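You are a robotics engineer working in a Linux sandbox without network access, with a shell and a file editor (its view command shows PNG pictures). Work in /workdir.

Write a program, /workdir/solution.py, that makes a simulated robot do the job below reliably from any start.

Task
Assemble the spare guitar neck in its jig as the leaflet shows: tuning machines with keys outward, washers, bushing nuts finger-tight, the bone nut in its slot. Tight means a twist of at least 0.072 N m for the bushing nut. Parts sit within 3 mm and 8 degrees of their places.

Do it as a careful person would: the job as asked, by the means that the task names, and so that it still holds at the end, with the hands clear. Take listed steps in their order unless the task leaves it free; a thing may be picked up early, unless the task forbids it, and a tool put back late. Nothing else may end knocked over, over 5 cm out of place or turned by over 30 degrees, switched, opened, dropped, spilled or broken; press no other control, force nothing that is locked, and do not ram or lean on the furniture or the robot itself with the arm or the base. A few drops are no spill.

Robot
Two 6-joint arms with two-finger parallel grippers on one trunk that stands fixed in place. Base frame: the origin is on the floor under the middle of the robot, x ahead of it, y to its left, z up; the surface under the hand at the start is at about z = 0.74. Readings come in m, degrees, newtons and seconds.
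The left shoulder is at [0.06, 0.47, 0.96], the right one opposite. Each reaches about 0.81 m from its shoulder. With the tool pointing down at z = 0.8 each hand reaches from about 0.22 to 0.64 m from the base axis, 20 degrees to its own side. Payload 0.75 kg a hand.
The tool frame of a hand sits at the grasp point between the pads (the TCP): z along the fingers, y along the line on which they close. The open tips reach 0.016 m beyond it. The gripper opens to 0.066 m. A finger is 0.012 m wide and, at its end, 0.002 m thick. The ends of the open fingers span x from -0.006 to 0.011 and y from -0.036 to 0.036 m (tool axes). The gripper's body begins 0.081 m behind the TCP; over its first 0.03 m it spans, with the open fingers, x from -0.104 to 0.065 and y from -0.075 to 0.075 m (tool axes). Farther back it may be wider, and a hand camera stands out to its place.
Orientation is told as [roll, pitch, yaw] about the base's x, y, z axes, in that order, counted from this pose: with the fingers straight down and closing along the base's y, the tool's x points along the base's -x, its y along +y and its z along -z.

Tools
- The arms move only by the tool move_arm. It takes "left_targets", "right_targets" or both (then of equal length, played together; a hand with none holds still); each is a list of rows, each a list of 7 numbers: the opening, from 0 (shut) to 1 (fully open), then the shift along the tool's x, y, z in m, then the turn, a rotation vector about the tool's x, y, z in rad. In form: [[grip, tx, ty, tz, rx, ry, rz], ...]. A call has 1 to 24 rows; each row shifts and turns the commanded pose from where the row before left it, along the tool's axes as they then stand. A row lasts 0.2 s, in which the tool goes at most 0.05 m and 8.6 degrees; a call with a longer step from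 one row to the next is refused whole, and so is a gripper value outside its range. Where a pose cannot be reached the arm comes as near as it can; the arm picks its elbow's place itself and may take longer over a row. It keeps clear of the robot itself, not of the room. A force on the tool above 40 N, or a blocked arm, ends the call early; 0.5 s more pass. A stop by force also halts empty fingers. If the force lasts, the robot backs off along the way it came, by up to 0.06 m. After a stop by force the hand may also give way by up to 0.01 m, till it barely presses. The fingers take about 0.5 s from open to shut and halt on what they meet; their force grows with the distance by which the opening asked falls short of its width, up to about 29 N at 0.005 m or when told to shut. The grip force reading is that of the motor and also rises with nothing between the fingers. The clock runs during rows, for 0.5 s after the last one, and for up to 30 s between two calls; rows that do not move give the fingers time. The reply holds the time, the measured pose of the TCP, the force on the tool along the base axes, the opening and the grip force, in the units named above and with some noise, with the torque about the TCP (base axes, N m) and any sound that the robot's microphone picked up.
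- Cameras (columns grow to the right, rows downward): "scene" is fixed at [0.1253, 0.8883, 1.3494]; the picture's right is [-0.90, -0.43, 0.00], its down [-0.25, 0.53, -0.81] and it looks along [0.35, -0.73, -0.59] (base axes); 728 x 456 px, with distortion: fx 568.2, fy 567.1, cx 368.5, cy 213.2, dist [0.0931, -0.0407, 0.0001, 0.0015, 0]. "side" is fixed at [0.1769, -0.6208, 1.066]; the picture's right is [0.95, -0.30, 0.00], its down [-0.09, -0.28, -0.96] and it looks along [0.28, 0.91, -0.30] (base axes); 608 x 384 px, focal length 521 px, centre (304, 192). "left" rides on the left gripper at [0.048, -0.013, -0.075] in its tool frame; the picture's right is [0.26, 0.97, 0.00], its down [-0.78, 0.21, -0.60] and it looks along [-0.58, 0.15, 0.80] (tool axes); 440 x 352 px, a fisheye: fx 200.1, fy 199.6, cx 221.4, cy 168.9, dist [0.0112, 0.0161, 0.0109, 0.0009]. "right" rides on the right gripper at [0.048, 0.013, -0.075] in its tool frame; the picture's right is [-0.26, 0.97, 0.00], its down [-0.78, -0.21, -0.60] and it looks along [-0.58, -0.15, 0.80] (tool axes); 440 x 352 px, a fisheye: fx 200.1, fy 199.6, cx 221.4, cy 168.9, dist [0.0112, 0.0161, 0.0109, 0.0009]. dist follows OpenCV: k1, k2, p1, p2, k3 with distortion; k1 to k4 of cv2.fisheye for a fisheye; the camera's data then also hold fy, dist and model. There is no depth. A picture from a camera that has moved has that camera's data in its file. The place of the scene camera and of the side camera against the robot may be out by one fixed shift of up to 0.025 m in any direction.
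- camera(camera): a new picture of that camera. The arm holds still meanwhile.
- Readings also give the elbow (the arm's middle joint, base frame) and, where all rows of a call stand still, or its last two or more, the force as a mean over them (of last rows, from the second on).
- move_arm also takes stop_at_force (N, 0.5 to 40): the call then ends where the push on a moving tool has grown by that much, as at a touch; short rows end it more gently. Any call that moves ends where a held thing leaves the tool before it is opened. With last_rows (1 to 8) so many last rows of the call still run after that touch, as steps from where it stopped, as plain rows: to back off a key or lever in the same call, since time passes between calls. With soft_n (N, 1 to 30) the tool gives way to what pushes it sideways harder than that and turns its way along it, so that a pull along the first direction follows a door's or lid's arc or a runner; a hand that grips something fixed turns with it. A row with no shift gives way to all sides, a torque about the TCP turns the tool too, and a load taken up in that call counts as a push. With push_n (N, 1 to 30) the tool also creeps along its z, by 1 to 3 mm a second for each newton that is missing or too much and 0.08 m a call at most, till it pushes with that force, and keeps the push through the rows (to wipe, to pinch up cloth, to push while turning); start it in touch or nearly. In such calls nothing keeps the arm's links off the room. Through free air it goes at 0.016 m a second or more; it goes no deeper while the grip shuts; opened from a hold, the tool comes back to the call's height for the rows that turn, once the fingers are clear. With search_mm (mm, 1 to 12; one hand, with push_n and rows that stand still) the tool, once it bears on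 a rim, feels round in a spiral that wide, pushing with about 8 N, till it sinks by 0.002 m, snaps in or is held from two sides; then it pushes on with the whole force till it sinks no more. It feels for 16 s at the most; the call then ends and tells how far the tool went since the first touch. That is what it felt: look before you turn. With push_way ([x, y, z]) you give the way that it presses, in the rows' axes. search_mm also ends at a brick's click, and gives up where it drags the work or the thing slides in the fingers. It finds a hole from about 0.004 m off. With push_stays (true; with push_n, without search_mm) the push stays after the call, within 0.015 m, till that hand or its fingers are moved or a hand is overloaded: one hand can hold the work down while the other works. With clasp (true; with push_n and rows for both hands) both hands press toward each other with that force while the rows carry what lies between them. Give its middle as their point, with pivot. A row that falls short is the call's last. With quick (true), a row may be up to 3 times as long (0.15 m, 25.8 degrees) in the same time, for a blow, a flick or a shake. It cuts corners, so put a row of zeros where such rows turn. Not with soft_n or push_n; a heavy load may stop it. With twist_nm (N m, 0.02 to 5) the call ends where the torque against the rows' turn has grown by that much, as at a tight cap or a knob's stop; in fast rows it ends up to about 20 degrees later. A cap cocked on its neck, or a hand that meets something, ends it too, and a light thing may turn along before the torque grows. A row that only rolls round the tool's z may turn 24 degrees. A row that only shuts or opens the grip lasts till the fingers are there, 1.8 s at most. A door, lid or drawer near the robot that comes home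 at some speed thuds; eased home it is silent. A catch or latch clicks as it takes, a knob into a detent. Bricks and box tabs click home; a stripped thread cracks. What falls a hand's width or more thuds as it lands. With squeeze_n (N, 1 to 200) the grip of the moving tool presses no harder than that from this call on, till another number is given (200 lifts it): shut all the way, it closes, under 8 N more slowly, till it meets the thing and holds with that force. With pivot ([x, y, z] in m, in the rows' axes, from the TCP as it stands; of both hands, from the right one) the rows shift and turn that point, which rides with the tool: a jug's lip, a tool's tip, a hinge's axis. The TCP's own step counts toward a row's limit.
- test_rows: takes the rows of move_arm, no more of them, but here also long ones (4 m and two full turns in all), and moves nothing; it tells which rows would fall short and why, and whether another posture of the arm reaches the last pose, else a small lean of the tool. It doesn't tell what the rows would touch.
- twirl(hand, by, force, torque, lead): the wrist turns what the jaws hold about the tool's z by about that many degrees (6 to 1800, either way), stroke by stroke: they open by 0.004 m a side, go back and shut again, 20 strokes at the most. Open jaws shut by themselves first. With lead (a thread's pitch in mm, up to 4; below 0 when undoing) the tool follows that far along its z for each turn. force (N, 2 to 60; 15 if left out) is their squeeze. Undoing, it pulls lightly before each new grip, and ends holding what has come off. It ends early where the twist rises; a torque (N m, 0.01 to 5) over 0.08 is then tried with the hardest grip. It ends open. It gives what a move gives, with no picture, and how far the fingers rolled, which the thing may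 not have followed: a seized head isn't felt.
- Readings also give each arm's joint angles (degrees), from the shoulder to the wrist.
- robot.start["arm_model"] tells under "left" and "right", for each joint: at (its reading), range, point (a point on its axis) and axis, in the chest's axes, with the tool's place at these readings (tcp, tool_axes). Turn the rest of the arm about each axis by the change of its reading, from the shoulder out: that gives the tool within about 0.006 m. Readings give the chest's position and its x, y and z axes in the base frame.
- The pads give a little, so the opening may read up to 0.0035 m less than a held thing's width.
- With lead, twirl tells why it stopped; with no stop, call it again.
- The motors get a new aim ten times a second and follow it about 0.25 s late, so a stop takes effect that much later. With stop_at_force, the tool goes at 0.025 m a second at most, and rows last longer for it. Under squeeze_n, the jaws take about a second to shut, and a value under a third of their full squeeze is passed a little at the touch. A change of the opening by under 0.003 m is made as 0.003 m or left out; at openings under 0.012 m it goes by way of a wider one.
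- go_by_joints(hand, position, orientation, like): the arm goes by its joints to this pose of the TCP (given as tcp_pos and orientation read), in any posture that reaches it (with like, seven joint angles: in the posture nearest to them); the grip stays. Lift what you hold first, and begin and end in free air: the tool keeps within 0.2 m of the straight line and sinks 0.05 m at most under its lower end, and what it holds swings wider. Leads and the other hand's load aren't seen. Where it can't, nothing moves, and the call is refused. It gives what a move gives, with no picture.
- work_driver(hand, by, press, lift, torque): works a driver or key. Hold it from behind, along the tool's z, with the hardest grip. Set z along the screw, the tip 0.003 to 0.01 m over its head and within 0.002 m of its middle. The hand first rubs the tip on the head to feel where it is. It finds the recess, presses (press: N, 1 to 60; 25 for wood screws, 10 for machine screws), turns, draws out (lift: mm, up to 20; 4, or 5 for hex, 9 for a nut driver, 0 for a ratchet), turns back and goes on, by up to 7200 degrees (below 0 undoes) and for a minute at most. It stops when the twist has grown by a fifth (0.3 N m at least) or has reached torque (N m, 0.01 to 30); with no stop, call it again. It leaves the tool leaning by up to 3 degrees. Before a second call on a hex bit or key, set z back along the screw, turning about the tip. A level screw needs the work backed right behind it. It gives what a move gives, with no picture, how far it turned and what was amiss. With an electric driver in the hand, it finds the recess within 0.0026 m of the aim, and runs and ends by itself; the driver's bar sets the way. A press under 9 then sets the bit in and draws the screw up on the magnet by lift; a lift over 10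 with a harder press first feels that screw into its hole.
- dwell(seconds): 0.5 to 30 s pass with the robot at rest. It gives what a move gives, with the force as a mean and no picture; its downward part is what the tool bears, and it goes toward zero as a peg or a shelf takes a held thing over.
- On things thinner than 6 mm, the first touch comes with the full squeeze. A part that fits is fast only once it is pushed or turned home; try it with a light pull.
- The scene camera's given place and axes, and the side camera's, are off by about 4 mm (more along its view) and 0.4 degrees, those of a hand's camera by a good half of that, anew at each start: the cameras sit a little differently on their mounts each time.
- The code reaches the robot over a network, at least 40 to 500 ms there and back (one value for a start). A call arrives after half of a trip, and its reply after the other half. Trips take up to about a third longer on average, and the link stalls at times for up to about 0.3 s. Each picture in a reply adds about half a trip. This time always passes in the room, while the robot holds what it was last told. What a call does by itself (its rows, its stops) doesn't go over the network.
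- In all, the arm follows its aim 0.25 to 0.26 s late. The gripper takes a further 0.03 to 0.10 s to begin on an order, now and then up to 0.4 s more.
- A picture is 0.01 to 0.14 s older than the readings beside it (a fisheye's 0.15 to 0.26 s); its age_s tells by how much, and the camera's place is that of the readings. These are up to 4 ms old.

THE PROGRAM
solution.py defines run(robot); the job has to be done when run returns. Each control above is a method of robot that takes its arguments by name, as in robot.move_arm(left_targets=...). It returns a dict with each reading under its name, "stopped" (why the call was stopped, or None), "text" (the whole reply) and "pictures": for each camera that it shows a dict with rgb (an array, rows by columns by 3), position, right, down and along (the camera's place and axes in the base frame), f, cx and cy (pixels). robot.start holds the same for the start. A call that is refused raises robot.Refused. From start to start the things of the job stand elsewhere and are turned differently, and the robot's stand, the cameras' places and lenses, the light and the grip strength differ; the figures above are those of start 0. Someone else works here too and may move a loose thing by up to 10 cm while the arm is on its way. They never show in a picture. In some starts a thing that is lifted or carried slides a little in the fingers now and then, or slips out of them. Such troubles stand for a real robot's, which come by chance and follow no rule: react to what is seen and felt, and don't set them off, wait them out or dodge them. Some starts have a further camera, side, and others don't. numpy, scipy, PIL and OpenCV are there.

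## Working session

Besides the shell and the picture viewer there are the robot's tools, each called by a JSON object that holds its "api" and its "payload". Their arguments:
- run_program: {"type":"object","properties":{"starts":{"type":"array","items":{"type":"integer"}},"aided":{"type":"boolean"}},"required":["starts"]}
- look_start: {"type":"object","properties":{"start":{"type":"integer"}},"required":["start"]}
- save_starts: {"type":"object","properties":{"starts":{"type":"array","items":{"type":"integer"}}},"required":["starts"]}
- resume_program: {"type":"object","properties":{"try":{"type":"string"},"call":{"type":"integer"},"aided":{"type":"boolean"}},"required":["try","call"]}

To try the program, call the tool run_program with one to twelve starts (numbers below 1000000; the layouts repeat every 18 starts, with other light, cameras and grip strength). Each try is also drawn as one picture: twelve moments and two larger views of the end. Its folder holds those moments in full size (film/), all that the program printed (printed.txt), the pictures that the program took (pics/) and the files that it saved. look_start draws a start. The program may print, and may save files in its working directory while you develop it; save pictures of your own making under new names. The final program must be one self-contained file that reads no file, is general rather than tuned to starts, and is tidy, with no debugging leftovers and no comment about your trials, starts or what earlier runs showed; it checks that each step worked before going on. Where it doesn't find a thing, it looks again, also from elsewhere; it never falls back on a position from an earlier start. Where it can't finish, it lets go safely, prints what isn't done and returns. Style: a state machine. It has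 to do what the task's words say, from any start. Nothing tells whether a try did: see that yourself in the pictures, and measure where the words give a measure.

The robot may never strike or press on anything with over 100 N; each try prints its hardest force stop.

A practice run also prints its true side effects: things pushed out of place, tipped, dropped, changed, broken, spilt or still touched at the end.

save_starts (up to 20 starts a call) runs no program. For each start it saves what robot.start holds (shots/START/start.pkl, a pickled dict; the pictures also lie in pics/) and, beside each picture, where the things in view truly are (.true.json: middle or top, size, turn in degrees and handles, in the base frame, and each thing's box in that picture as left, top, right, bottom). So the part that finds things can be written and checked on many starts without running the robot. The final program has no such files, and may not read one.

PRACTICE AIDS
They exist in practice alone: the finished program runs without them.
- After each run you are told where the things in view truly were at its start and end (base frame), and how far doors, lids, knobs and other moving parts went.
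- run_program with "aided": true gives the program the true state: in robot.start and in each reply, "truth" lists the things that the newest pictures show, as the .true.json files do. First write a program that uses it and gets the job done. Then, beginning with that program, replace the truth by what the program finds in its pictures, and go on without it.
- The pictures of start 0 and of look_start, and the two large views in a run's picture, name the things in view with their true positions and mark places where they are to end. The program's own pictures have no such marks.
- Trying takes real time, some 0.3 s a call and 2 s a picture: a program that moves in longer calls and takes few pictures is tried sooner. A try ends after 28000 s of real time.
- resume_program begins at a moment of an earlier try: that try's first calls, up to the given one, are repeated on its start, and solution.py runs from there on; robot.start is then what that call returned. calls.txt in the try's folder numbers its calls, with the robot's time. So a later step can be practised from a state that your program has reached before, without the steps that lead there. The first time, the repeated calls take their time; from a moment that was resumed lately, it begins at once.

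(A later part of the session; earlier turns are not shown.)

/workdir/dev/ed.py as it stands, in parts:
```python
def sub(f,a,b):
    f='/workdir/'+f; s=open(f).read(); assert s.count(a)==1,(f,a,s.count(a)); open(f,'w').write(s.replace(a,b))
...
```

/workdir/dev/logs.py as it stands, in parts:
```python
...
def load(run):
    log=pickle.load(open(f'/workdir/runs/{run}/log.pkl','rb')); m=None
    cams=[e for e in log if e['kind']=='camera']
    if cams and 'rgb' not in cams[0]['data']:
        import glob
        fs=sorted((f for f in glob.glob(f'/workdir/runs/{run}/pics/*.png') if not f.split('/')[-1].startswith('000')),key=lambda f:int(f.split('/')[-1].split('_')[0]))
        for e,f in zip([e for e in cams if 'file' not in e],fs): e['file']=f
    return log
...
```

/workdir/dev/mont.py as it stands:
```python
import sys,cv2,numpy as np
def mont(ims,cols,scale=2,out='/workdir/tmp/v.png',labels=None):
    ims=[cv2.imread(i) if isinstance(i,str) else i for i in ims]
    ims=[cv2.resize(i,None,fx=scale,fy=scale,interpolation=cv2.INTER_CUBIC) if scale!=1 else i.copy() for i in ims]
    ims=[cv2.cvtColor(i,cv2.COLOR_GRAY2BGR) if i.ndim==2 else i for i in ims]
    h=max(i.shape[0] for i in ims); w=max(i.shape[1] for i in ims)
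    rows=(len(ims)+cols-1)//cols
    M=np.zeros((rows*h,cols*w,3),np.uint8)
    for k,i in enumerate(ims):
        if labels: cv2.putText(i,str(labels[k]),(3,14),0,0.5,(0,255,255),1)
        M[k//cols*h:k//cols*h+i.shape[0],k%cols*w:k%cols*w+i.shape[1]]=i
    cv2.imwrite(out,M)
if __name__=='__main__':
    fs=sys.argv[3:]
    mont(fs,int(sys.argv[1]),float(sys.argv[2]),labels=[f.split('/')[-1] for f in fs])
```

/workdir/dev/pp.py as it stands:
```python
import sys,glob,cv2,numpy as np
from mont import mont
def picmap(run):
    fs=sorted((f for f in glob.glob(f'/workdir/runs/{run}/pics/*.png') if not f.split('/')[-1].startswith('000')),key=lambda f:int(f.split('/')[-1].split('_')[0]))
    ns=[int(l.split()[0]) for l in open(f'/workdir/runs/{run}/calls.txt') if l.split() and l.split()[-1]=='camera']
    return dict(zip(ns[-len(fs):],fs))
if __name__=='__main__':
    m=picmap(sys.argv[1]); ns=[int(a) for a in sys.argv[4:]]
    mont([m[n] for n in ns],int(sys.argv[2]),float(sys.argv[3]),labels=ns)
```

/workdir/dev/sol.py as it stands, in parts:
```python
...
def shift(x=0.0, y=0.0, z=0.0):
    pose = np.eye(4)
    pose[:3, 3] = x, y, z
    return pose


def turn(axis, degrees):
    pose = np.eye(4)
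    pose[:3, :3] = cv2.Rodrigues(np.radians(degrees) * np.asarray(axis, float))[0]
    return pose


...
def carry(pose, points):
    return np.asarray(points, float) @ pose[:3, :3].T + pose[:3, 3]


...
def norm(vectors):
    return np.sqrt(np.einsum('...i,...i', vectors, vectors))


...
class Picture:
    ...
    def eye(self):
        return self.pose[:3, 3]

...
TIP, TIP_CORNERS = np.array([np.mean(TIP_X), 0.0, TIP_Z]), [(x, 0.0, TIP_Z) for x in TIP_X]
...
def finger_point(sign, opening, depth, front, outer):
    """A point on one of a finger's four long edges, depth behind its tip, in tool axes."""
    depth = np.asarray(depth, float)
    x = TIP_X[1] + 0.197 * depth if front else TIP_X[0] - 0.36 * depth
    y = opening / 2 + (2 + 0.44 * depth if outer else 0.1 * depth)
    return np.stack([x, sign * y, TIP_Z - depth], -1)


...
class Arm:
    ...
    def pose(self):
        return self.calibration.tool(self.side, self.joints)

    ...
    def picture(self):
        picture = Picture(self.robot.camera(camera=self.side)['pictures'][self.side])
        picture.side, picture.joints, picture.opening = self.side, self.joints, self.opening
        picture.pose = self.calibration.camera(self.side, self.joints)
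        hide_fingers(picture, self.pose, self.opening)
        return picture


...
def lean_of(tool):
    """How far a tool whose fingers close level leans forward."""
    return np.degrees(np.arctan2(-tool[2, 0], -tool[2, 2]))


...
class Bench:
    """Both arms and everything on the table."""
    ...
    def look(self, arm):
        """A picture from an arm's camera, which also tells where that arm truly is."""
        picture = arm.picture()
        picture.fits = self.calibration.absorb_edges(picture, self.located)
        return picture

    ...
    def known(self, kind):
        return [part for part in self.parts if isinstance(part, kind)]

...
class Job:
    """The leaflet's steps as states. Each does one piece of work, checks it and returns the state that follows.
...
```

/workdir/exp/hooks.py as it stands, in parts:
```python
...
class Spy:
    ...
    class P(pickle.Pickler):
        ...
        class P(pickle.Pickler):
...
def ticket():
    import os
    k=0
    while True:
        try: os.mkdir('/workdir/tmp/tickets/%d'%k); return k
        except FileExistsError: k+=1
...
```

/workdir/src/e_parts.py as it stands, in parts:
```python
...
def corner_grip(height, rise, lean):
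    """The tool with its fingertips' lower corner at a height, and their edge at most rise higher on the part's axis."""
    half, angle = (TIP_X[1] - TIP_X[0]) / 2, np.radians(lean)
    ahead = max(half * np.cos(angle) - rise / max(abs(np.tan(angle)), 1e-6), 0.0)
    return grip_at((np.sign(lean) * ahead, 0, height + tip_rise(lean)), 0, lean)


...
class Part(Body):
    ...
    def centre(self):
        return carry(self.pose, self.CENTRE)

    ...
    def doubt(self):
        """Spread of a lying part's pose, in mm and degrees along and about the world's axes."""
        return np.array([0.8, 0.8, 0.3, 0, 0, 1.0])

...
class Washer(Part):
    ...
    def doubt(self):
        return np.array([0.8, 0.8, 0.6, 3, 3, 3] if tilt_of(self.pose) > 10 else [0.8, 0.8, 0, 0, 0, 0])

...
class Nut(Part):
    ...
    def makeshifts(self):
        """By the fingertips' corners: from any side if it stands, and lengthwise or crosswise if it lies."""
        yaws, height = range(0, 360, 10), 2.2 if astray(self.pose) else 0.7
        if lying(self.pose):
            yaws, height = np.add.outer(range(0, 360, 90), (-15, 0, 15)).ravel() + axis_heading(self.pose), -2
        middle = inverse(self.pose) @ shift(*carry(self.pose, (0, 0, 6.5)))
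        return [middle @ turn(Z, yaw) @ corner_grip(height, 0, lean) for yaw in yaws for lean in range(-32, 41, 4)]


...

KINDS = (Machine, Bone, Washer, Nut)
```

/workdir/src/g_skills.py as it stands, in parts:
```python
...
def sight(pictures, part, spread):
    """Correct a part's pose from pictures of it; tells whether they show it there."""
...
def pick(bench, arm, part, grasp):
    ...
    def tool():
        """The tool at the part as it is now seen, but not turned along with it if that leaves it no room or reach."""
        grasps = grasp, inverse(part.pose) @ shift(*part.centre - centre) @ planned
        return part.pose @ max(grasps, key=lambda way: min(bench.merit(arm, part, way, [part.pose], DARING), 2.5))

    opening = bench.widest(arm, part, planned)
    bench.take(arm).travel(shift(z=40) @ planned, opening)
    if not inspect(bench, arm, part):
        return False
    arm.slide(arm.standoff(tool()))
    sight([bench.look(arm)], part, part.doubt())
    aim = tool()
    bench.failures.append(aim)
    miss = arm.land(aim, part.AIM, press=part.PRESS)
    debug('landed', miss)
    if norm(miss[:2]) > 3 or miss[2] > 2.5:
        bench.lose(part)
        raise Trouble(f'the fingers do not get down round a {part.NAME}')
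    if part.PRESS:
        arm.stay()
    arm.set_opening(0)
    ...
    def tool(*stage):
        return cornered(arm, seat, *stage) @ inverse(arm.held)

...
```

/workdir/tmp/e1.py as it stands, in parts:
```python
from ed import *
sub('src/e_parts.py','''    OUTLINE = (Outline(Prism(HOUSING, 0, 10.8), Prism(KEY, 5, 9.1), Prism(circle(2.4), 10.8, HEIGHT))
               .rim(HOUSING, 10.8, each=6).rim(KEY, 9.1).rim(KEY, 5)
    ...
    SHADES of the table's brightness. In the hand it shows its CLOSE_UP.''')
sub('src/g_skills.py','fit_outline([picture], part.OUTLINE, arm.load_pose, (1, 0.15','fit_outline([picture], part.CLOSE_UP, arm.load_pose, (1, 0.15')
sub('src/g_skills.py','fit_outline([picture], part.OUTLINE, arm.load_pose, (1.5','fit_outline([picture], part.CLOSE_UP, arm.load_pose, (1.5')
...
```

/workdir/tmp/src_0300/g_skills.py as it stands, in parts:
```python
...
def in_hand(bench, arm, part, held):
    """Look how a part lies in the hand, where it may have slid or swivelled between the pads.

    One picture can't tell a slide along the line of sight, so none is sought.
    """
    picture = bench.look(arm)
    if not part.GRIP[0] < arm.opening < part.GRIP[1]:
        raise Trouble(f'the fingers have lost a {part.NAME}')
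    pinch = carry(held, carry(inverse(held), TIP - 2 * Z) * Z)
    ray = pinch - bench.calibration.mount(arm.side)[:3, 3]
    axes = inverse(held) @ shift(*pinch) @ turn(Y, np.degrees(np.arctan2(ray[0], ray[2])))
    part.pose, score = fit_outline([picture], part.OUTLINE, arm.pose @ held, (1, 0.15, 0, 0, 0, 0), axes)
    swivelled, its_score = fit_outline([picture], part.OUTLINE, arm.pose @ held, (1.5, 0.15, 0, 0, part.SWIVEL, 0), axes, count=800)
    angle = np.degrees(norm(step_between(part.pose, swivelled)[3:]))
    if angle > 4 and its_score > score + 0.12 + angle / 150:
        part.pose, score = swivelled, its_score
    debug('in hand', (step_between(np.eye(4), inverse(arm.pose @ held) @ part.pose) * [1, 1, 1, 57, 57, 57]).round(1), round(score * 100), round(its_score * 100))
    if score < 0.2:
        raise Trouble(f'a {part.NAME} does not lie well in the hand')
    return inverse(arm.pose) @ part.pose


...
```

View /workdir/tmp/v.png

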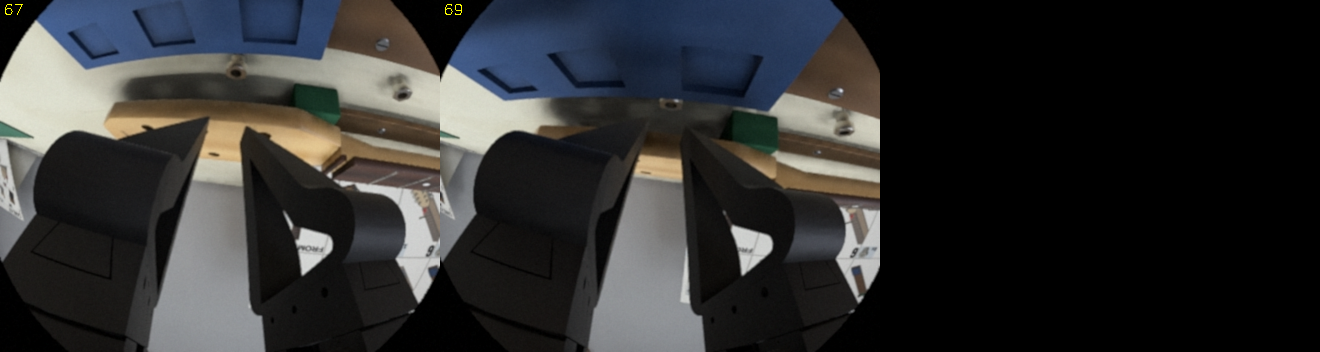

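```bash
cd /workdir && cat > tmp/e.py <<'E'
from ed import *
sub('src/g_skills.py',"""    sight([bench.look(arm)], part, part.doubt())
    aim = tool()
""","""    picture = bench.look(arm)
    if picture.eye[2] - part.centre[2] > 0.55 * norm(picture.eye - part.centre):
        sight([picture], part, part.doubt())
    aim = tool()
""")
sub('src/e_parts.py',"""        return [middle @ turn(Z, yaw) @ corner_grip(height, 0, lean) for yaw in yaws for lean in range(-32, 41, 4)]
""","""        return [middle @ turn(Z, yaw) @ shift(beyond) @ corner_grip(height, 0, lean)
                for yaw in yaws for lean in range(-32, 41, 4) for beyond in (0, BEYOND)[:1 + (lean > 30)]]
""")
sub('src/e_parts.py',"KINDS = (","BEYOND = 1.5\nKINDS = (")
E
dev/py tmp/e.py; cat > exp/corr.py <<'E'
_k=ticket(); BEYOND=(0.0,1.5,2.5)[_k%3]; _side=('left','right')[_k//3%2]
_mer=Bench.merit
def _merit(s,arm,part,grasp,poses,daring=0.0):
    m=_mer(s,arm,part,grasp,poses,daring)
    return m*(0.5 if daring and arm.side!=_side and m>0 else 1)
Bench.merit=_merit
print('variant',BEYOND,_side)
def STOP(job):
    b=job.bench
    if job.surveys and not b.lost and job.state==job.machines and (job.troubles>2 or not any(p.pose[0,3]>45 and p.pose[1,3]<80 for p in b.known(Nut))): return True
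Job.left_to_do=lambda s:[]
E
rm -rf tmp/tickets; mkdir -p tmp/tickets; python3 build.py exp/corr.py
```

```text
(no output)
```

{"api": "run_program", "payload": {"starts": [1,19,37,55,73,91,109,127,145,163,181,199], "aided": true}}

```text
start 1: the program ran to its end; ended at 2989 s after 1474 calls; force stops 0; side effects: none; picture: runs/060_start1/film.png
truly, at the start (base frame, m): guitar neck middle [0.633, 0.215, 0.775], turned -90.0 degrees; tuning machine middle [0.374, 0.491, 0.76], turned -99.0 degrees; washer middle [0.407, 0.128, 0.749], turned -88.0 degrees; tuning machine middle [0.338, 0.353, 0.76], turned 160.0 degrees; washer middle [0.382, 0.087, 0.749], turned -95.0 degrees; tuning machine middle [0.407, 0.416, 0.76], turned 86.0 degrees; washer middle [0.376, 0.044, 0.749], turned -96.0 degrees; tuning machine middle [0.398, 0.328, 0.76], turned -163.0 degrees; washer middle [0.372, -0.011, 0.749], turned -92.0 degrees; tuning machine middle [0.366, 0.255, 0.76], turned -134.0 degrees; washer middle [0.417, -0.026, 0.749], turned -90.0 degrees; tuning machine middle [0.461, 0.479, 0.76], turned -169.0 degrees; washer middle [0.377, -0.071, 0.749], turned -81.0 degrees; bone nut middle [0.383, -0.103, 0.76], turned -90.0 degrees; bushing nut middle [0.458, 0.282, 0.746], turned 149.0 degrees; bushing nut middle [0.58, 0.096, 0.746], turned -104.0 degrees
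truly, at the end (base frame, m): guitar neck middle [0.517, 0.215, 0.783], turned -90.0 degrees; tuning machine middle [0.48, 0.015, 0.78], turned 89.0 degrees; washer middle [0.494, -0.025, 0.786], turned -36.0 degrees; tuning machine middle [0.48, -0.025, 0.78], turned 89.0 degrees; washer middle [0.54, 0.015, 0.786], turned -94.0 degrees; tuning machine middle [0.554, 0.015, 0.781], turned -91.0 degrees; washer middle [0.494, 0.015, 0.786], turned -123.0 degrees; tuning machine middle [0.554, -0.065, 0.78], turned -90.0 degrees; washer middle [0.54, -0.025, 0.786], turned -151.0 degrees; tuning machine middle [0.48, -0.064, 0.78], turned 88.0 degrees; washer middle [0.494, -0.065, 0.786], turned -75.0 degrees; tuning machine middle [0.554, -0.025, 0.781], turned -90.0 degrees; washer middle [0.541, -0.064, 0.786], turned 148.0 degrees; bone nut middle [0.383, -0.103, 0.76], turned -90.0 degrees; bushing nut middle [0.54, -0.025, 0.785], turned 13.0 degrees; bushing nut middle [0.494, -0.025, 0.785], turned -110.0 degrees
variant 0.0 left
machines: the fingers have missed a bushing nut
washers: the fingers have missed a washer
nuts: no bushing nut can be brought to its place

start 19: the program ran to its end; ended at 169 s after 89 calls; force stops 0; side effects: none; picture: runs/060_start19/film.png
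truly, at the start (base frame, m): guitar neck middle [0.633, 0.215, 0.775], turned -90.0 degrees; tuning machine middle [0.374, 0.491, 0.76], turned -99.0 degrees; washer middle [0.407, 0.128, 0.749], turned -88.0 degrees; tuning machine middle [0.338, 0.353, 0.76], turned 160.0 degrees; washer middle [0.382, 0.087, 0.749], turned -95.0 degrees; tuning machine middle [0.407, 0.416, 0.76], turned 86.0 degrees; washer middle [0.376, 0.044, 0.749], turned -96.0 degrees; tuning machine middle [0.398, 0.328, 0.76], turned -163.0 degrees; washer middle [0.372, -0.011, 0.749], turned -92.0 degrees; tuning machine middle [0.366, 0.255, 0.76], turned -134.0 degrees; washer middle [0.417, -0.026, 0.749], turned -90.0 degrees; tuning machine middle [0.461, 0.479, 0.76], turned -169.0 degrees; washer middle [0.377, -0.071, 0.749], turned -81.0 degrees; bone nut middle [0.383, -0.103, 0.76], turned -90.0 degrees; bushing nut middle [0.458, 0.282, 0.746], turned 149.0 degrees; bushing nut middle [0.58, 0.096, 0.746], turned -104.0 degrees
truly, at the end (base frame, m): guitar neck middle [0.634, 0.215, 0.775], turned -90.0 degrees; tuning machine middle [0.374, 0.491, 0.76], turned -99.0 degrees; washer middle [0.407, 0.128, 0.749], turned -88.0 degrees; tuning machine middle [0.338, 0.353, 0.76], turned 160.0 degrees; washer middle [0.382, 0.087, 0.749], turned -95.0 degrees; tuning machine middle [0.407, 0.416, 0.76], turned 86.0 degrees; washer middle [0.376, 0.044, 0.749], turned -96.0 degrees; tuning machine middle [0.398, 0.328, 0.76], turned -163.0 degrees; washer middle [0.372, -0.011, 0.749], turned -92.0 degrees; tuning machine middle [0.366, 0.255, 0.76], turned -134.0 degrees; washer middle [0.417, -0.026, 0.749], turned -90.0 degrees; tuning machine middle [0.461,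 0.479, 0.76], turned -169.0 degrees; washer middle [0.377, -0.071, 0.749], turned -81.0 degrees; bone nut middle [0.383, -0.103, 0.76], turned -90.0 degrees; bushing nut middle [0.458, 0.282, 0.746], turned 149.0 degrees; bushing nut middle [0.58, 0.096, 0.746], turned -104.0 degrees
variant 2.5 right

start 37: the program ran to its end; ended at 165 s after 92 calls; force stops 0; side effects: none; picture: runs/060_start37/film.png
truly, at the start (base frame, m): guitar neck middle [0.633, 0.215, 0.775], turned -90.0 degrees; tuning machine middle [0.374, 0.491, 0.76], turned -99.0 degrees; washer middle [0.407, 0.128, 0.749], turned -88.0 degrees; tuning machine middle [0.338, 0.353, 0.76], turned 160.0 degrees; washer middle [0.382, 0.087, 0.749], turned -95.0 degrees; tuning machine middle [0.407, 0.416, 0.76], turned 86.0 degrees; washer middle [0.376, 0.044, 0.749], turned -96.0 degrees; tuning machine middle [0.398, 0.328, 0.76], turned -163.0 degrees; washer middle [0.372, -0.011, 0.749], turned -92.0 degrees; tuning machine middle [0.366, 0.255, 0.76], turned -134.0 degrees; washer middle [0.417, -0.026, 0.749], turned -90.0 degrees; tuning machine middle [0.461, 0.479, 0.76], turned -169.0 degrees; washer middle [0.377, -0.071, 0.749], turned -81.0 degrees; bone nut middle [0.383, -0.103, 0.76], turned -90.0 degrees; bushing nut middle [0.458, 0.282, 0.746], turned 149.0 degrees; bushing nut middle [0.58, 0.096, 0.746], turned -104.0 degrees
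truly, at the end (base frame, m): guitar neck middle [0.633, 0.215, 0.775], turned -90.0 degrees; tuning machine middle [0.374, 0.491, 0.76], turned -99.0 degrees; washer middle [0.407, 0.128, 0.749], turned -88.0 degrees; tuning machine middle [0.338, 0.353, 0.76], turned 160.0 degrees; washer middle [0.382, 0.087, 0.749], turned -95.0 degrees; tuning machine middle [0.407, 0.416, 0.76], turned 86.0 degrees; washer middle [0.376, 0.044, 0.749], turned -96.0 degrees; tuning machine middle [0.398, 0.328, 0.76], turned -163.0 degrees; washer middle [0.372, -0.011, 0.749], turned -92.0 degrees; tuning machine middle [0.366, 0.255, 0.76], turned -134.0 degrees; washer middle [0.417, -0.026, 0.749], turned -90.0 degrees; tuning machine middle [0.461, 0.479, 0.76], turned -169.0 degrees; washer middle [0.377, -0.071, 0.749], turned -81.0 degrees; bone nut middle [0.383, -0.103, 0.76], turned -90.0 degrees; bushing nut middle [0.458, 0.282, 0.746], turned 149.0 degrees; bushing nut middle [0.58, 0.096, 0.746], turned -104.0 degrees
variant 0.0 left

start 55: the program ran to its end; ended at 152 s after 85 calls; force stops 0; side effects: none; picture: runs/060_start55/film.png
truly, at the start (base frame, m): guitar neck middle [0.633, 0.215, 0.775], turned -90.0 degrees; tuning machine middle [0.374, 0.491, 0.76], turned -99.0 degrees; washer middle [0.407, 0.128, 0.749], turned -88.0 degrees; tuning machine middle [0.338, 0.353, 0.76], turned 160.0 degrees; washer middle [0.382, 0.087, 0.749], turned -95.0 degrees; tuning machine middle [0.407, 0.416, 0.76], turned 86.0 degrees; washer middle [0.376, 0.044, 0.749], turned -96.0 degrees; tuning machine middle [0.398, 0.328, 0.76], turned -163.0 degrees; washer middle [0.372, -0.011, 0.749], turned -92.0 degrees;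 tuning machine middle [0.366, 0.255, 0.76], turned -134.0 degrees; washer middle [0.417, -0.026, 0.749], turned -90.0 degrees; tuning machine middle [0.461, 0.479, 0.76], turned -169.0 degrees; washer middle [0.377, -0.071, 0.749], turned -81.0 degrees; bone nut middle [0.383, -0.103, 0.76], turned -90.0 degrees; bushing nut middle [0.458, 0.282, 0.746], turned 149.0 degrees; bushing nut middle [0.58, 0.096, 0.746], turned -104.0 degrees
truly, at the end (base frame, m): guitar neck middle [0.633, 0.215, 0.775], turned -90.0 degrees; tuning machine middle [0.374, 0.491, 0.76], turned -99.0 degrees; washer middle [0.407, 0.128, 0.749], turned -88.0 degrees; tuning machine middle [0.338, 0.353, 0.76], turned 160.0 degrees; washer middle [0.382, 0.087, 0.749], turned -95.0 degrees; tuning machine middle [0.407, 0.416, 0.76], turned 86.0 degrees; washer middle [0.376, 0.044, 0.749], turned -96.0 degrees; tuning machine middle [0.398, 0.328, 0.76], turned -163.0 degrees; washer middle [0.372, -0.011, 0.749], turned -92.0 degrees; tuning machine middle [0.366, 0.255, 0.76], turned -134.0 degrees; washer middle [0.417, -0.026, 0.749], turned -90.0 degrees; tuning machine middle [0.461, 0.479, 0.76], turned -169.0 degrees; washer middle [0.377, -0.071, 0.749], turned -81.0 degrees; bone nut middle [0.383, -0.103, 0.76], turned -90.0 degrees; bushing nut middle [0.458, 0.282, 0.746], turned 149.0 degrees; bushing nut middle [0.58, 0.096, 0.746], turned -104.0 degrees
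variant 1.5 right

start 73: the program ran to its end; ended at 159 s after 89 calls; force stops 0; side effects: none; picture: runs/060_start73/film.png
truly, at the start (base frame, m): guitar neck middle [0.633, 0.215, 0.775], turned -90.0 degrees; tuning machine middle [0.374, 0.491, 0.76], turned -99.0 degrees; washer middle [0.407, 0.128, 0.749], turned -88.0 degrees; tuning machine middle [0.338, 0.353, 0.76], turned 160.0 degrees; washer middle [0.382, 0.087, 0.749], turned -95.0 degrees; tuning machine middle [0.407, 0.416, 0.76], turned 86.0 degrees; washer middle [0.376, 0.044, 0.749], turned -96.0 degrees; tuning machine middle [0.398, 0.328, 0.76], turned -163.0 degrees; washer middle [0.372, -0.011, 0.749], turned -92.0 degrees; tuning machine middle [0.366, 0.255, 0.76], turned -134.0 degrees; washer middle [0.417, -0.026, 0.749], turned -90.0 degrees; tuning machine middle [0.461, 0.479, 0.76], turned -169.0 degrees; washer middle [0.377, -0.071, 0.749], turned -81.0 degrees; bone nut middle [0.383, -0.103, 0.76], turned -90.0 degrees; bushing nut middle [0.458, 0.282, 0.746], turned 149.0 degrees; bushing nut middle [0.58, 0.096, 0.746], turned -104.0 degrees
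truly, at the end (base frame, m): guitar neck middle [0.634, 0.215, 0.775], turned -90.0 degrees; tuning machine middle [0.374, 0.491, 0.76], turned -99.0 degrees; washer middle [0.407, 0.128, 0.749], turned -88.0 degrees; tuning machine middle [0.338, 0.353, 0.76], turned 160.0 degrees; washer middle [0.382, 0.087, 0.749], turned -95.0 degrees; tuning machine middle [0.407, 0.416, 0.76], turned 86.0 degrees; washer middle [0.376, 0.044, 0.749], turned -96.0 degrees; tuning machine middle [0.398, 0.328, 0.76], turned -163.0 degrees; washer middle [0.372, -0.011, 0.749], turned -92.0 degrees; tuning machine middle [0.366, 0.255, 0.76], turned -134.0 degrees; washer middle [0.417, -0.026, 0.749], turned -90.0 degrees; tuning machine middle [0.461, 0.479, 0.76], turned -169.0 degrees; washer middle [0.377, -0.071, 0.749], turned -81.0 degrees; bone nut middle [0.383, -0.103, 0.76], turned -90.0 degrees; bushing nut middle [0.458, 0.282, 0.746], turned 149.0 degrees; bushing nut middle [0.58, 0.096, 0.746], turned -104.0 degrees
variant 0.0 right

start 91: the program ran to its end; ended at 1069 s after 668 calls; force stops 0; side effects: none; picture: runs/060_start91/film.png
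truly, at the start (base frame, m): guitar neck middle [0.633, 0.215, 0.775], turned -90.0 degrees; tuning machine middle [0.374, 0.491, 0.76], turned -99.0 degrees; washer middle [0.407, 0.128, 0.749], turned -88.0 degrees; tuning machine middle [0.338, 0.353, 0.76], turned 160.0 degrees; washer middle [0.382, 0.087, 0.749], turned -95.0 degrees; tuning machine middle [0.407, 0.416, 0.76], turned 86.0 degrees; washer middle [0.376, 0.044, 0.749], turned -96.0 degrees; tuning machine middle [0.398, 0.328, 0.76], turned -163.0 degrees; washer middle [0.372, -0.011, 0.749], turned -92.0 degrees; tuning machine middle [0.366, 0.255, 0.76], turned -134.0 degrees; washer middle [0.417, -0.026, 0.749], turned -90.0 degrees; tuning machine middle [0.461, 0.479, 0.76], turned -169.0 degrees; washer middle [0.377, -0.071, 0.749], turned -81.0 degrees; bone nut middle [0.383, -0.103, 0.76], turned -90.0 degrees; bushing nut middle [0.458, 0.282, 0.746], turned 149.0 degrees; bushing nut middle [0.58, 0.096, 0.746], turned -104.0 degrees
truly, at the end (base frame, m): guitar neck middle [0.517, 0.214, 0.783], turned -90.0 degrees; tuning machine middle [0.554, -0.025, 0.78], turned -90.0 degrees; washer middle [0.407, 0.128, 0.749], turned -88.0 degrees; tuning machine middle [0.48, 0.015, 0.78], turned 89.0 degrees; washer middle [0.382, 0.087, 0.749], turned -95.0 degrees; tuning machine middle [0.554, 0.015, 0.78], turned -90.0 degrees; washer middle [0.494, 0.015, 0.786], turned -143.0 degrees; tuning machine middle [0.48, -0.025, 0.78], turned 89.0 degrees; washer middle [0.539, -0.066, 0.786], turned -123.0 degrees; tuning machine middle [0.48, -0.065, 0.78], turned 90.0 degrees; washer middle [0.417, -0.022, 0.749], turned -82.0 degrees; tuning machine middle [0.554, -0.065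, 0.78], turned -90.0 degrees; washer middle [0.54, -0.026, 0.786], turned 153.0 degrees; bone nut middle [0.383, -0.103, 0.76], turned -90.0 degrees; bushing nut middle [0.458, 0.282, 0.746], turned 149.0 degrees; bushing nut middle [0.452, 0.112, 0.746], turned 168.0 degrees
variant 1.5 left
machines: the fingers have missed a bushing nut
machines: a bushing nut is not where it was
washers: the fingers have missed a washer

start 109: the program ran to its end; ended at 1068 s after 681 calls; force stops 0; side effects: none; picture: runs/060_start109/film.png
truly, at the start (base frame, m): guitar neck middle [0.633, 0.215, 0.775], turned -90.0 degrees; tuning machine middle [0.374, 0.491, 0.76], turned -99.0 degrees; washer middle [0.407, 0.128, 0.749], turned -88.0 degrees; tuning machine middle [0.338, 0.353, 0.76], turned 160.0 degrees; washer middle [0.382, 0.087, 0.749], turned -95.0 degrees; tuning machine middle [0.407, 0.416, 0.76], turned 86.0 degrees; washer middle [0.376, 0.044, 0.749], turned -96.0 degrees; tuning machine middle [0.398, 0.328, 0.76], turned -163.0 degrees; washer middle [0.372, -0.011, 0.749], turned -92.0 degrees; tuning machine middle [0.366, 0.255, 0.76], turned -134.0 degrees; washer middle [0.417, -0.026, 0.749], turned -90.0 degrees; tuning machine middle [0.461, 0.479, 0.76], turned -169.0 degrees; washer middle [0.377, -0.071, 0.749], turned -81.0 degrees; bone nut middle [0.383, -0.103, 0.76], turned -90.0 degrees; bushing nut middle [0.458, 0.282, 0.746], turned 149.0 degrees; bushing nut middle [0.58, 0.096, 0.746], turned -104.0 degrees
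truly, at the end (base frame, m): guitar neck middle [0.517, 0.215, 0.783], turned -90.0 degrees; tuning machine middle [0.554, -0.065, 0.78], turned -90.0 degrees; washer middle [0.407, 0.128, 0.749], turned -88.0 degrees; tuning machine middle [0.554, 0.015, 0.78], turned -90.0 degrees; washer middle [0.382, 0.087, 0.749], turned -95.0 degrees; tuning machine middle [0.48, -0.065, 0.78], turned 90.0 degrees; washer middle [0.493, 0.016, 0.786], turned -167.0 degrees; tuning machine middle [0.48, 0.015, 0.78], turned 89.0 degrees; washer middle [0.382, -0.016, 0.749], turned -112.0 degrees; tuning machine middle [0.48, -0.025, 0.78], turned 89.0 degrees; washer middle [0.54, -0.065, 0.786], turned -74.0 degrees; tuning machine middle [0.554, -0.025, 0.78], turned -90.0 degrees; washer middle [0.54, -0.025, 0.786], turned -38.0 degrees; bone nut middle [0.383, -0.103, 0.76], turned -90.0 degrees; bushing nut middle [0.458, 0.282, 0.746], turned 149.0 degrees; bushing nut middle [0.453, 0.089, 0.746], turned -105.0 degrees
variant 2.5 left
machines: the fingers have missed a bushing nut
washers: the fingers have missed a washer
washers: the fingers have missed a washer

start 127: the program ran to its end; ended at 154 s after 89 calls; force stops 0; side effects: none; picture: runs/060_start127/film.png
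truly, at the start (base frame, m): guitar neck middle [0.633, 0.215, 0.775], turned -90.0 degrees; tuning machine middle [0.374, 0.491, 0.76], turned -99.0 degrees; washer middle [0.407, 0.128, 0.749], turned -88.0 degrees; tuning machine middle [0.338, 0.353, 0.76], turned 160.0 degrees; washer middle [0.382, 0.087, 0.749], turned -95.0 degrees; tuning machine middle [0.407, 0.416, 0.76], turned 86.0 degrees; washer middle [0.376, 0.044, 0.749], turned -96.0 degrees; tuning machine middle [0.398, 0.328, 0.76], turned -163.0 degrees; washer middle [0.372, -0.011, 0.749], turned -92.0 degrees; tuning machine middle [0.366, 0.255, 0.76], turned -134.0 degrees; washer middle [0.417, -0.026, 0.749], turned -90.0 degrees; tuning machine middle [0.461, 0.479, 0.76], turned -169.0 degrees; washer middle [0.377, -0.071, 0.749], turned -81.0 degrees; bone nut middle [0.383, -0.103, 0.76], turned -90.0 degrees; bushing nut middle [0.458, 0.282, 0.746], turned 149.0 degrees; bushing nut middle [0.58, 0.096, 0.746], turned -104.0 degrees
truly, at the end (base frame, m): guitar neck middle [0.633, 0.215, 0.775], turned -90.0 degrees; tuning machine middle [0.374, 0.491, 0.76], turned -99.0 degrees; washer middle [0.407, 0.128, 0.749], turned -88.0 degrees; tuning machine middle [0.338, 0.353, 0.76], turned 160.0 degrees; washer middle [0.382, 0.087, 0.749], turned -95.0 degrees; tuning machine middle [0.407, 0.416, 0.76], turned 86.0 degrees; washer middle [0.376, 0.044, 0.749], turned -96.0 degrees; tuning machine middle [0.398, 0.328, 0.76], turned -163.0 degrees; washer middle [0.372, -0.011, 0.749], turned -92.0 degrees; tuning machine middle [0.366, 0.255, 0.76], turned -134.0 degrees; washer middle [0.417, -0.026, 0.749], turned -90.0 degrees; tuning machine middle [0.461,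 0.479, 0.76], turned -169.0 degrees; washer middle [0.377, -0.071, 0.749], turned -81.0 degrees; bone nut middle [0.383, -0.103, 0.76], turned -90.0 degrees; bushing nut middle [0.458, 0.282, 0.746], turned 149.0 degrees; bushing nut middle [0.58, 0.096, 0.746], turned -104.0 degrees
variant 2.5 right

start 145: the program ran to its end; ended at 181 s after 86 calls; force stops 0; side effects: none; picture: runs/060_start145/film.png
truly, at the start (base frame, m): guitar neck middle [0.633, 0.215, 0.775], turned -90.0 degrees; tuning machine middle [0.374, 0.491, 0.76], turned -99.0 degrees; washer middle [0.407, 0.128, 0.749], turned -88.0 degrees; tuning machine middle [0.338, 0.353, 0.76], turned 160.0 degrees; washer middle [0.382, 0.087, 0.749], turned -95.0 degrees; tuning machine middle [0.407, 0.416, 0.76], turned 86.0 degrees; washer middle [0.376, 0.044, 0.749], turned -96.0 degrees; tuning machine middle [0.398, 0.328, 0.76], turned -163.0 degrees; washer middle [0.372, -0.011, 0.749], turned -92.0 degrees; tuning machine middle [0.366, 0.255, 0.76], turned -134.0 degrees; washer middle [0.417, -0.026, 0.749], turned -90.0 degrees; tuning machine middle [0.461, 0.479, 0.76], turned -169.0 degrees; washer middle [0.377, -0.071, 0.749], turned -81.0 degrees; bone nut middle [0.383, -0.103, 0.76], turned -90.0 degrees; bushing nut middle [0.458, 0.282, 0.746], turned 149.0 degrees; bushing nut middle [0.58, 0.096, 0.746], turned -104.0 degrees
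truly, at the end (base frame, m): guitar neck middle [0.633, 0.215, 0.775], turned -90.0 degrees; tuning machine middle [0.374, 0.491, 0.76], turned -99.0 degrees; washer middle [0.407, 0.128, 0.749], turned -88.0 degrees; tuning machine middle [0.338, 0.353, 0.76], turned 160.0 degrees; washer middle [0.382, 0.087, 0.749], turned -95.0 degrees; tuning machine middle [0.407, 0.416, 0.76], turned 86.0 degrees; washer middle [0.376, 0.044, 0.749], turned -96.0 degrees; tuning machine middle [0.398, 0.328, 0.76], turned -163.0 degrees; washer middle [0.372, -0.011, 0.749], turned -92.0 degrees; tuning machine middle [0.366, 0.255, 0.76], turned -134.0 degrees; washer middle [0.417, -0.026, 0.749], turned -90.0 degrees; tuning machine middle [0.461, 0.479, 0.76], turned -169.0 degrees; washer middle [0.377, -0.071, 0.749], turned -81.0 degrees; bone nut middle [0.383, -0.103, 0.76], turned -90.0 degrees; bushing nut middle [0.458, 0.282, 0.746], turned 149.0 degrees; bushing nut middle [0.58, 0.096, 0.746], turned -104.0 degrees
variant 1.5 left

start 163: the program ran to its end; ended at 174 s after 96 calls; force stops 0; side effects: none; picture: runs/060_start163/film.png
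truly, at the start (base frame, m): guitar neck middle [0.633, 0.215, 0.775], turned -90.0 degrees; tuning machine middle [0.374, 0.491, 0.76], turned -99.0 degrees; washer middle [0.407, 0.128, 0.749], turned -88.0 degrees; tuning machine middle [0.338, 0.353, 0.76], turned 160.0 degrees; washer middle [0.382, 0.087, 0.749], turned -95.0 degrees; tuning machine middle [0.407, 0.416, 0.76], turned 86.0 degrees; washer middle [0.376, 0.044, 0.749], turned -96.0 degrees; tuning machine middle [0.398, 0.328, 0.76], turned -163.0 degrees; washer middle [0.372, -0.011, 0.749], turned -92.0 degrees; tuning machine middle [0.366, 0.255, 0.76], turned -134.0 degrees; washer middle [0.417, -0.026, 0.749], turned -90.0 degrees; tuning machine middle [0.461, 0.479, 0.76], turned -169.0 degrees; washer middle [0.377, -0.071, 0.749], turned -81.0 degrees; bone nut middle [0.383, -0.103, 0.76], turned -90.0 degrees; bushing nut middle [0.458, 0.282, 0.746], turned 149.0 degrees; bushing nut middle [0.58, 0.096, 0.746], turned -104.0 degrees
truly, at the end (base frame, m): guitar neck middle [0.634, 0.215, 0.775], turned -90.0 degrees; tuning machine middle [0.374, 0.491, 0.76], turned -99.0 degrees; washer middle [0.407, 0.128, 0.749], turned -88.0 degrees; tuning machine middle [0.338, 0.353, 0.76], turned 160.0 degrees; washer middle [0.382, 0.087, 0.749], turned -95.0 degrees; tuning machine middle [0.407, 0.416, 0.76], turned 86.0 degrees; washer middle [0.376, 0.044, 0.749], turned -96.0 degrees; tuning machine middle [0.398, 0.328, 0.76], turned -163.0 degrees; washer middle [0.372, -0.011, 0.749], turned -92.0 degrees; tuning machine middle [0.366, 0.255, 0.76], turned -134.0 degrees; washer middle [0.417, -0.026, 0.749], turned -90.0 degrees; tuning machine middle [0.461,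 0.479, 0.76], turned -169.0 degrees; washer middle [0.377, -0.071, 0.749], turned -81.0 degrees; bone nut middle [0.383, -0.103, 0.76], turned -90.0 degrees; bushing nut middle [0.458, 0.282, 0.746], turned 149.0 degrees; bushing nut middle [0.58, 0.096, 0.746], turned -104.0 degrees
variant 0.0 right

start 181: the program ran to its end; ended at 1124 s after 665 calls; force stops 0; side effects: none; picture: runs/060_start181/film.png
truly, at the start (base frame, m): guitar neck middle [0.633, 0.215, 0.775], turned -90.0 degrees; tuning machine middle [0.374, 0.491, 0.76], turned -99.0 degrees; washer middle [0.407, 0.128, 0.749], turned -88.0 degrees; tuning machine middle [0.338, 0.353, 0.76], turned 160.0 degrees; washer middle [0.382, 0.087, 0.749], turned -95.0 degrees; tuning machine middle [0.407, 0.416, 0.76], turned 86.0 degrees; washer middle [0.376, 0.044, 0.749], turned -96.0 degrees; tuning machine middle [0.398, 0.328, 0.76], turned -163.0 degrees; washer middle [0.372, -0.011, 0.749], turned -92.0 degrees; tuning machine middle [0.366, 0.255, 0.76], turned -134.0 degrees; washer middle [0.417, -0.026, 0.749], turned -90.0 degrees; tuning machine middle [0.461, 0.479, 0.76], turned -169.0 degrees; washer middle [0.377, -0.071, 0.749], turned -81.0 degrees; bone nut middle [0.383, -0.103, 0.76], turned -90.0 degrees; bushing nut middle [0.458, 0.282, 0.746], turned 149.0 degrees; bushing nut middle [0.58, 0.096, 0.746], turned -104.0 degrees
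truly, at the end (base frame, m): guitar neck middle [0.518, 0.215, 0.783], turned -90.0 degrees; tuning machine middle [0.48, 0.015, 0.78], turned 89.0 degrees; washer middle [0.495, 0.015, 0.786], turned -14.0 degrees; tuning machine middle [0.48, -0.025, 0.78], turned 89.0 degrees; washer middle [0.382, 0.087, 0.749], turned -95.0 degrees; tuning machine middle [0.554, 0.015, 0.78], turned -91.0 degrees; washer middle [0.493, -0.026, 0.786], turned -27.0 degrees; tuning machine middle [0.554, -0.065, 0.78], turned -91.0 degrees; washer middle [0.539, -0.065, 0.786], turned -147.0 degrees; tuning machine middle [0.48, -0.065, 0.78], turned 90.0 degrees; washer middle [0.417, -0.027, 0.749], turned -90.0 degrees; tuning machine middle [0.554, -0.025, 0.78], turned -90.0 degrees; washer middle [0.539, -0.026, 0.786], turned -39.0 degrees; bone nut middle [0.383, -0.103, 0.76], turned -90.0 degrees; bushing nut middle [0.458, 0.282, 0.746], turned 149.0 degrees; bushing nut middle [0.453, 0.089, 0.746], turned -105.0 degrees
variant 2.5 left
machines: the fingers do not get down round a bushing nut
washers: a washer is not where it was
washers: the fingers have missed a washer

start 199: the program ran to its end; ended at 180 s after 90 calls; force stops 0; side effects: none; picture: runs/060_start199/film.png
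truly, at the start (base frame, m): guitar neck middle [0.633, 0.215, 0.775], turned -90.0 degrees; tuning machine middle [0.374, 0.491, 0.76], turned -99.0 degrees; washer middle [0.407, 0.128, 0.749], turned -88.0 degrees; tuning machine middle [0.338, 0.353, 0.76], turned 160.0 degrees; washer middle [0.382, 0.087, 0.749], turned -95.0 degrees; tuning machine middle [0.407, 0.416, 0.76], turned 86.0 degrees; washer middle [0.376, 0.044, 0.749], turned -96.0 degrees; tuning machine middle [0.398, 0.328, 0.76], turned -163.0 degrees; washer middle [0.372, -0.011, 0.749], turned -92.0 degrees; tuning machine middle [0.366, 0.255, 0.76], turned -134.0 degrees; washer middle [0.417, -0.026, 0.749], turned -90.0 degrees; tuning machine middle [0.461, 0.479, 0.76], turned -169.0 degrees; washer middle [0.377, -0.071, 0.749], turned -81.0 degrees; bone nut middle [0.383, -0.103, 0.76], turned -90.0 degrees; bushing nut middle [0.458, 0.282, 0.746], turned 149.0 degrees; bushing nut middle [0.58, 0.096, 0.746], turned -104.0 degrees
truly, at the end (base frame, m): guitar neck middle [0.634, 0.215, 0.775], turned -90.0 degrees; tuning machine middle [0.374, 0.491, 0.76], turned -99.0 degrees; washer middle [0.407, 0.128, 0.749], turned -88.0 degrees; tuning machine middle [0.338, 0.353, 0.76], turned 160.0 degrees; washer middle [0.382, 0.087, 0.749], turned -95.0 degrees; tuning machine middle [0.407, 0.416, 0.76], turned 86.0 degrees; washer middle [0.376, 0.044, 0.749], turned -96.0 degrees; tuning machine middle [0.398, 0.328, 0.76], turned -163.0 degrees; washer middle [0.372, -0.011, 0.749], turned -92.0 degrees; tuning machine middle [0.366, 0.255, 0.76], turned -134.0 degrees; washer middle [0.417, -0.026, 0.749], turned -90.0 degrees; tuning machine middle [0.461,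 0.479, 0.76], turned -169.0 degrees; washer middle [0.377, -0.071, 0.749], turned -81.0 degrees; bone nut middle [0.383, -0.103, 0.76], turned -90.0 degrees; bushing nut middle [0.458, 0.282, 0.746], turned 149.0 degrees; bushing nut middle [0.58, 0.096, 0.746], turned -104.0 degrees
variant 1.5 right
```

```bash
cd /workdir; for s in 1 37 73 163 91 145 55 199 109 181 19 127; do echo "== $s $(grep variant runs/060_start$s/printed.txt)"; awk '$1>64 && $1<150' runs/060_start$s/debug.txt | grep -v -e "== state" -e rivals | sed '/fetch tuning/,$d' | cut -c1-110 | head -16; done
```

```text
== 1 variant 0.0 left
67 sight bushing nut [-0.8  0.1 -0.   0.   0.  -0.7] 1.23
87 landed [ 0.4 -0.3  2.2]
88 picked [2.6 1.4 0.9] 0.0
89 TROUBLE machines Trouble('the fingers have missed a bushing nut')
100 found bushing nut [65.2 33.8  5.2] 90 99
100 fetch aside bushing nut [ 62.3 121.5  -0. ] 0 left 16 [-66. 116.] 16
103 sight bushing nut [-0.1  0.4 -0.   0.  -0.  -0.5] 1.26
105 sight bushing nut [-0.2  0.2 -0.  -0.   0.   2.1] 1.46
111 landed [0.5 0.2 0.1]
112 picked [ 0.2 -0.6 -0. ] 10.2
114 in hand [-0.1 -0.2 -0.1  0.   0.  -0. ] 132 134
116 in hand [ 0.1  0.   0.1 -0.  -0.  -0. ] 131 131
120 put down [-65.4 114.9  -0.3] 0 [ 0.5 -1.2 -0.3]
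== 37 variant 0.0 left
67 sight bushing nut [-0.6  0.3  0.   0.   0.   5.4] 1.35
79 landed [-0.1 -0.   1.1]
80 picked [1.2 1.  0.9] 10.4
82 in hand [ 0.1 -0.1  0.2 -0.  -0.   0. ] 150 149
86 in hand [-0.  0. -0.  0.  0.  0.] 126 129
90 put down [-67.   90.8  -0. ] 0 [-1.  -1.2  0. ]
== 73 variant 0.0 right
66 sight bushing nut [-0.6 -0.1 -0.   0.   0.  -0.7] 1.18
78 landed [ 0.7 -0.3  0.4]
79 picked [ 0.4  1.1 -0.3] 11.0
81 in hand [-0.2  0.2 -0.5 -0.   0.  -0. ] 141 143
83 in hand [ 0. -0.  0. -0.  0.  0.] 141 133
87 put down [-65.2  92.6  -0.8] 0 [ 0.8  0.5 -0.8]
== 163 variant 0.0 right
66 sight bushing nut [-0.8 -0.3  0.   0.   0.  -4.4] 1.09
84 landed [ 0.4 -0.1  0.6]
85 picked [ 0.2 -0.2  0.2] 11.1
87 in hand [-0.1 -0.1 -0.4 -0.  -0.  -0. ] 124 128
90 in hand [-0.1 -0.1 -0.2  0.   0.   0. ] 131 133
94 put down [-65.3  92.9  -0.5] 0 [ 0.7  0.8 -0.5]
== 91 variant 1.5 left
67 sight bushing nut [-1.   0.3 -0.  -0.   0.  -9.6] 1.4
73 landed [ 0.  -0.4  1.1]
74 picked [ 1.6 -0.2 -0.2] 0.0
75 TROUBLE machines Trouble('the fingers have missed a bushing nut')
84 found bushing nut [80.2  8.4  5.2] 90 97
84 fetch aside bushing nut [ 62.4 121.3   0. ] 0 left 16 [-66. 116.] 16
86 sight bushing nut [-0.4 -1.8 -0.  -0.  -0.  10.7] 0.06
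86 TROUBLE machines Trouble('a bushing nut is not where it was')
95 found bushing nut [ 77.6 146.7   0. ] 0 111
95 fetch aside bushing nut [-50.5 274.6   0. ] 0 left -8 [-78. 284.] -8
97 sight bushing nut [-0.2 -0.1  0.   0.   0.   5.8] 0.88
99 sight bushing nut [-0.2 -0.2 -0.  -0.   0.  -1.7] 1.54
105 landed [ 0.2 -0.3  0. ]
106 picked [-0.4  0.6 -0.1] 10.1
108 in hand [ 0.9 -0.9  0.5  0.   0.   0. ] 109 120
110 in hand [  3.7  -4.2   1.7 -22.2 -20.5   0. ] 172 172
== 145 variant 1.5 left
67 sight bushing nut [-0.7  0.1 -0.  -0.  -0.  -3.2] 1.13
73 landed [0.1 0.2 0.9]
74 picked [0.7 0.1 0.5] 9.9
76 in hand [-0.2 -0.3  0.3  0.  -0.   0. ] 151 153
80 in hand [-0.2 -0.  -0.2  0.  -0.  -0. ] 127 127
84 put down [-66.8  90.3   0.6] 0 [-0.9 -1.7  0.6]
== 55 variant 1.5 right
66 sight bushing nut [-0.4 -0.4  0.   0.  -0.   3.8] 1.48
72 landed [0.6 0.  0.7]
73 picked [1.4 0.  0.2] 11.2
75 in hand [-0.  -0.1  0.1 -0.  -0.  -0. ] 160 161
77 in hand [-0. -0. -0. -0.  0. -0.] 137 141
83 put down [-65.3  92.9  -0.8] 0 [ 0.7  0.8 -0.8]
== 199 variant 1.5 right
66 sight bushing nut [-0.7 -0.4 -0.   0.   0.  -8.8] 1.33
78 landed [0.1 0.2 0.2]
79 picked [ 0.2 -1.2  0.3] 11.3
81 in hand [-0.1 -0.2 -0.3  0.   0.  -0. ] 153 155
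84 in hand [-0.1  0.  -0.1 -0.  -0.   0. ] 141 141
88 put down [-65.   92.4  -0.5] 0 [ 1.   0.3 -0.4]
== 109 variant 2.5 left
67 sight bushing nut [-0.5  0.1 -0.   0.   0.  -5.9] 1.14
91 landed [-0.6 -0.9  1.7]
92 picked [0.4 0.9 0.8] 0.0
93 TROUBLE machines Trouble('the fingers have missed a bushing nut')
104 found bushing nut [69.3 28.9  5.2] 90 97
104 fetch aside bushing nut [ 62.6 121.4   0. ] 0 left 16 [-66. 116.] 16
107 sight bushing nut [-0.2  0.4  0.   0.  -0.  -1.5] 1.22
109 sight bushing nut [-0.4  0.1  0.   0.   0.   2. ] 1.41
127 landed [-0.7 -0.2  0.3]
128 picked [-0.3  0.5  0.4] 10.2
130 in hand [ 0.2 -0.1  0.2 -0.   0.  -0. ] 132 135
132 in hand [ 0.1 -0.   0.1 -0.  -0.   0. ] 134 134
136 put down [-65.2 114.6  -0. ] 0 [ 0.8 -1.4 -0. ]
== 181 variant 2.5 left
67 sight bushing nut [-0.8 -0.   0.   0.  -0.   2.5] 1.09
91 landed [ 0.1 -1.5  4.6]
91 TROUBLE machines Trouble('the fingers do not get down round a bushing nut')
102 found bushing nut [67.9 23.7  0. ] 0 97
102 fetch aside bushing nut [ 62.2 121.6  -0. ] 0 left 20 [-66. 116.] 20
105 sight bushing nut [-0.2  0.1 -0.   0.   0.   1.5] 1.45
107 sight bushing nut [-0.4  0.4  0.   0.  -0.   0.4] 1.53
111 landed [0.4 0.  0.4]
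112 picked [ 1.3 -0.1 -0.1] 10.4
114 in hand [ 0.4 -0.3  0.4 -0.   0.   0. ] 144 144
116 in hand [ 0.  -0.1  0.  -0.   0.  -0. ] 128 128
120 put down [-65.5 115.1   0.4] 0 [ 0.4 -0.9  0.4]
== 19 variant 2.5 right
66 sight bushing nut [-0.6 -0.3  0.   0.   0.  -0.8] 1.24
78 landed [ 0.5 -0.6  0.4]
79 picked [ 0.4  0.2 -0.4] 11.4
81 in hand [-0.1 -0.1 -0.3  0.   0.   0. ] 126 120
83 in hand [-0.1  0.  -0.2  0.  -0.   0. ] 137 141
87 put down [-64.5  91.9  -0.6] 0 [ 1.6 -0.1 -0.6]
== 127 variant 2.5 right
66 sight bushing nut [-0.6 -0.2 -0.   0.  -0.  -0.3] 1.24
78 landed [ 0.8 -0.4  0.5]
79 picked [ 1.3 -1.  -0.2] 11.2
81 in hand [ 0.2  0.1  0.5 -0.   0.   0. ] 126 130
83 in hand [ 0. -0.  0.  0.  0. -0.] 132 126
87 put down [-65.1  91.5  -0.6] 0 [ 0.9 -0.5 -0.5]
```

```bash
cd /workdir && cat > tmp/c5.py <<'E'
from logs import *
for s,n in ((1,87),(37,79),(91,73),(145,73),(109,91),(73,78),(163,84),(55,72),(199,78),(19,78),(127,78)):
    log=load(f'060_start{s}'); e=[e for e in log if e.get('n')==n][0]; T=e['pose']
    d=np.arange(0,60,.25); P=np.concatenate([carry(T,finger_point(sg,1000*e['reply'][e['side']+'_gripper_width'],d,True,True)) for sg in (-1,1)])
    gap=np.hypot(np.maximum(P[:,0]-40,0),np.maximum(P[:,2]-22,0))+np.minimum(np.maximum(P[:,0]-40,P[:,2]-22),0)
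    print(s,e['side'],'yaw',round(np.degrees(np.arctan2(T[1,2],T[0,2]))),'lean',round(lean_of(T),1),'corner',carry(T,TIP_CORNERS)[1].round(1),'gap',gap.min().round(1),'j',np.degrees(e['joints']).round(), 'F',e['reply'][e['side']+'_ft_force'])
E
dev/py tmp/c5.py
```

```text
1 left yaw -20 lean 40.1 corner [64.1 22.4  9.3] gap 1.5 j [-48.  67.  42.  33.  36. -43.] F [-11.8, 11.8, 3.5]
37 left yaw -20 lean 40.0 corner [63.6 22.9  8.3] gap 0.3 j [-48.  67.  43.  33.  36. -43.] F [-10.3, 11.6, 4.6]
91 left yaw -20 lean 39.9 corner [63.5 22.4  8.3] gap 0.3 j [-48.  67.  43.  32.  36. -42.] F [-10.7, 12.7, 4.4]
145 left yaw -20 lean 40.1 corner [63.8 22.9  8.1] gap 0.2 j [-48.  67.  43.  33.  36. -43.] F [-10.6, 11.9, 4.0]
109 left yaw -20 lean 40.3 corner [63.4 21.9  8.9] gap 0.6 j [-48.  67.  43.  33.  36. -43.] F [-10.7, 10.0, 4.5]
73 right yaw 19 lean 40.2 corner [64.4 22.   7.6] gap 0.2 j [ 48.  67.  43. -34.  37.  50.] F [-9.9, -12.8, 4.0]
163 right yaw 20 lean 39.7 corner [64.2 22.2  7.8] gap 0.6 j [ 48.  67.  43. -32.  37.  48.] F [-10.2, -12.8, 4.6]
55 right yaw 20 lean 40.2 corner [64.4 22.2  7.9] gap 0.5 j [ 48.  67.  43. -33.  37.  49.] F [-9.6, -12.0, 4.3]
199 right yaw 20 lean 40.2 corner [65.2 23.   7.4] gap 0.6 j [ 48.  68.  42. -33.  37.  49.] F [-9.9, -14.1, 4.0]
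19 right yaw 19 lean 40.2 corner [64.3 21.6  7.6] gap 0.3 j [ 48.  67.  43. -34.  37.  50.] F [-9.4, -12.9, 3.7]
127 right yaw 20 lean 40.0 corner [64.6 22.   7.7] gap 0.5 j [ 48.  67.  42. -33.  37.  49.] F [-7.0, -9.1, 4.4]
```

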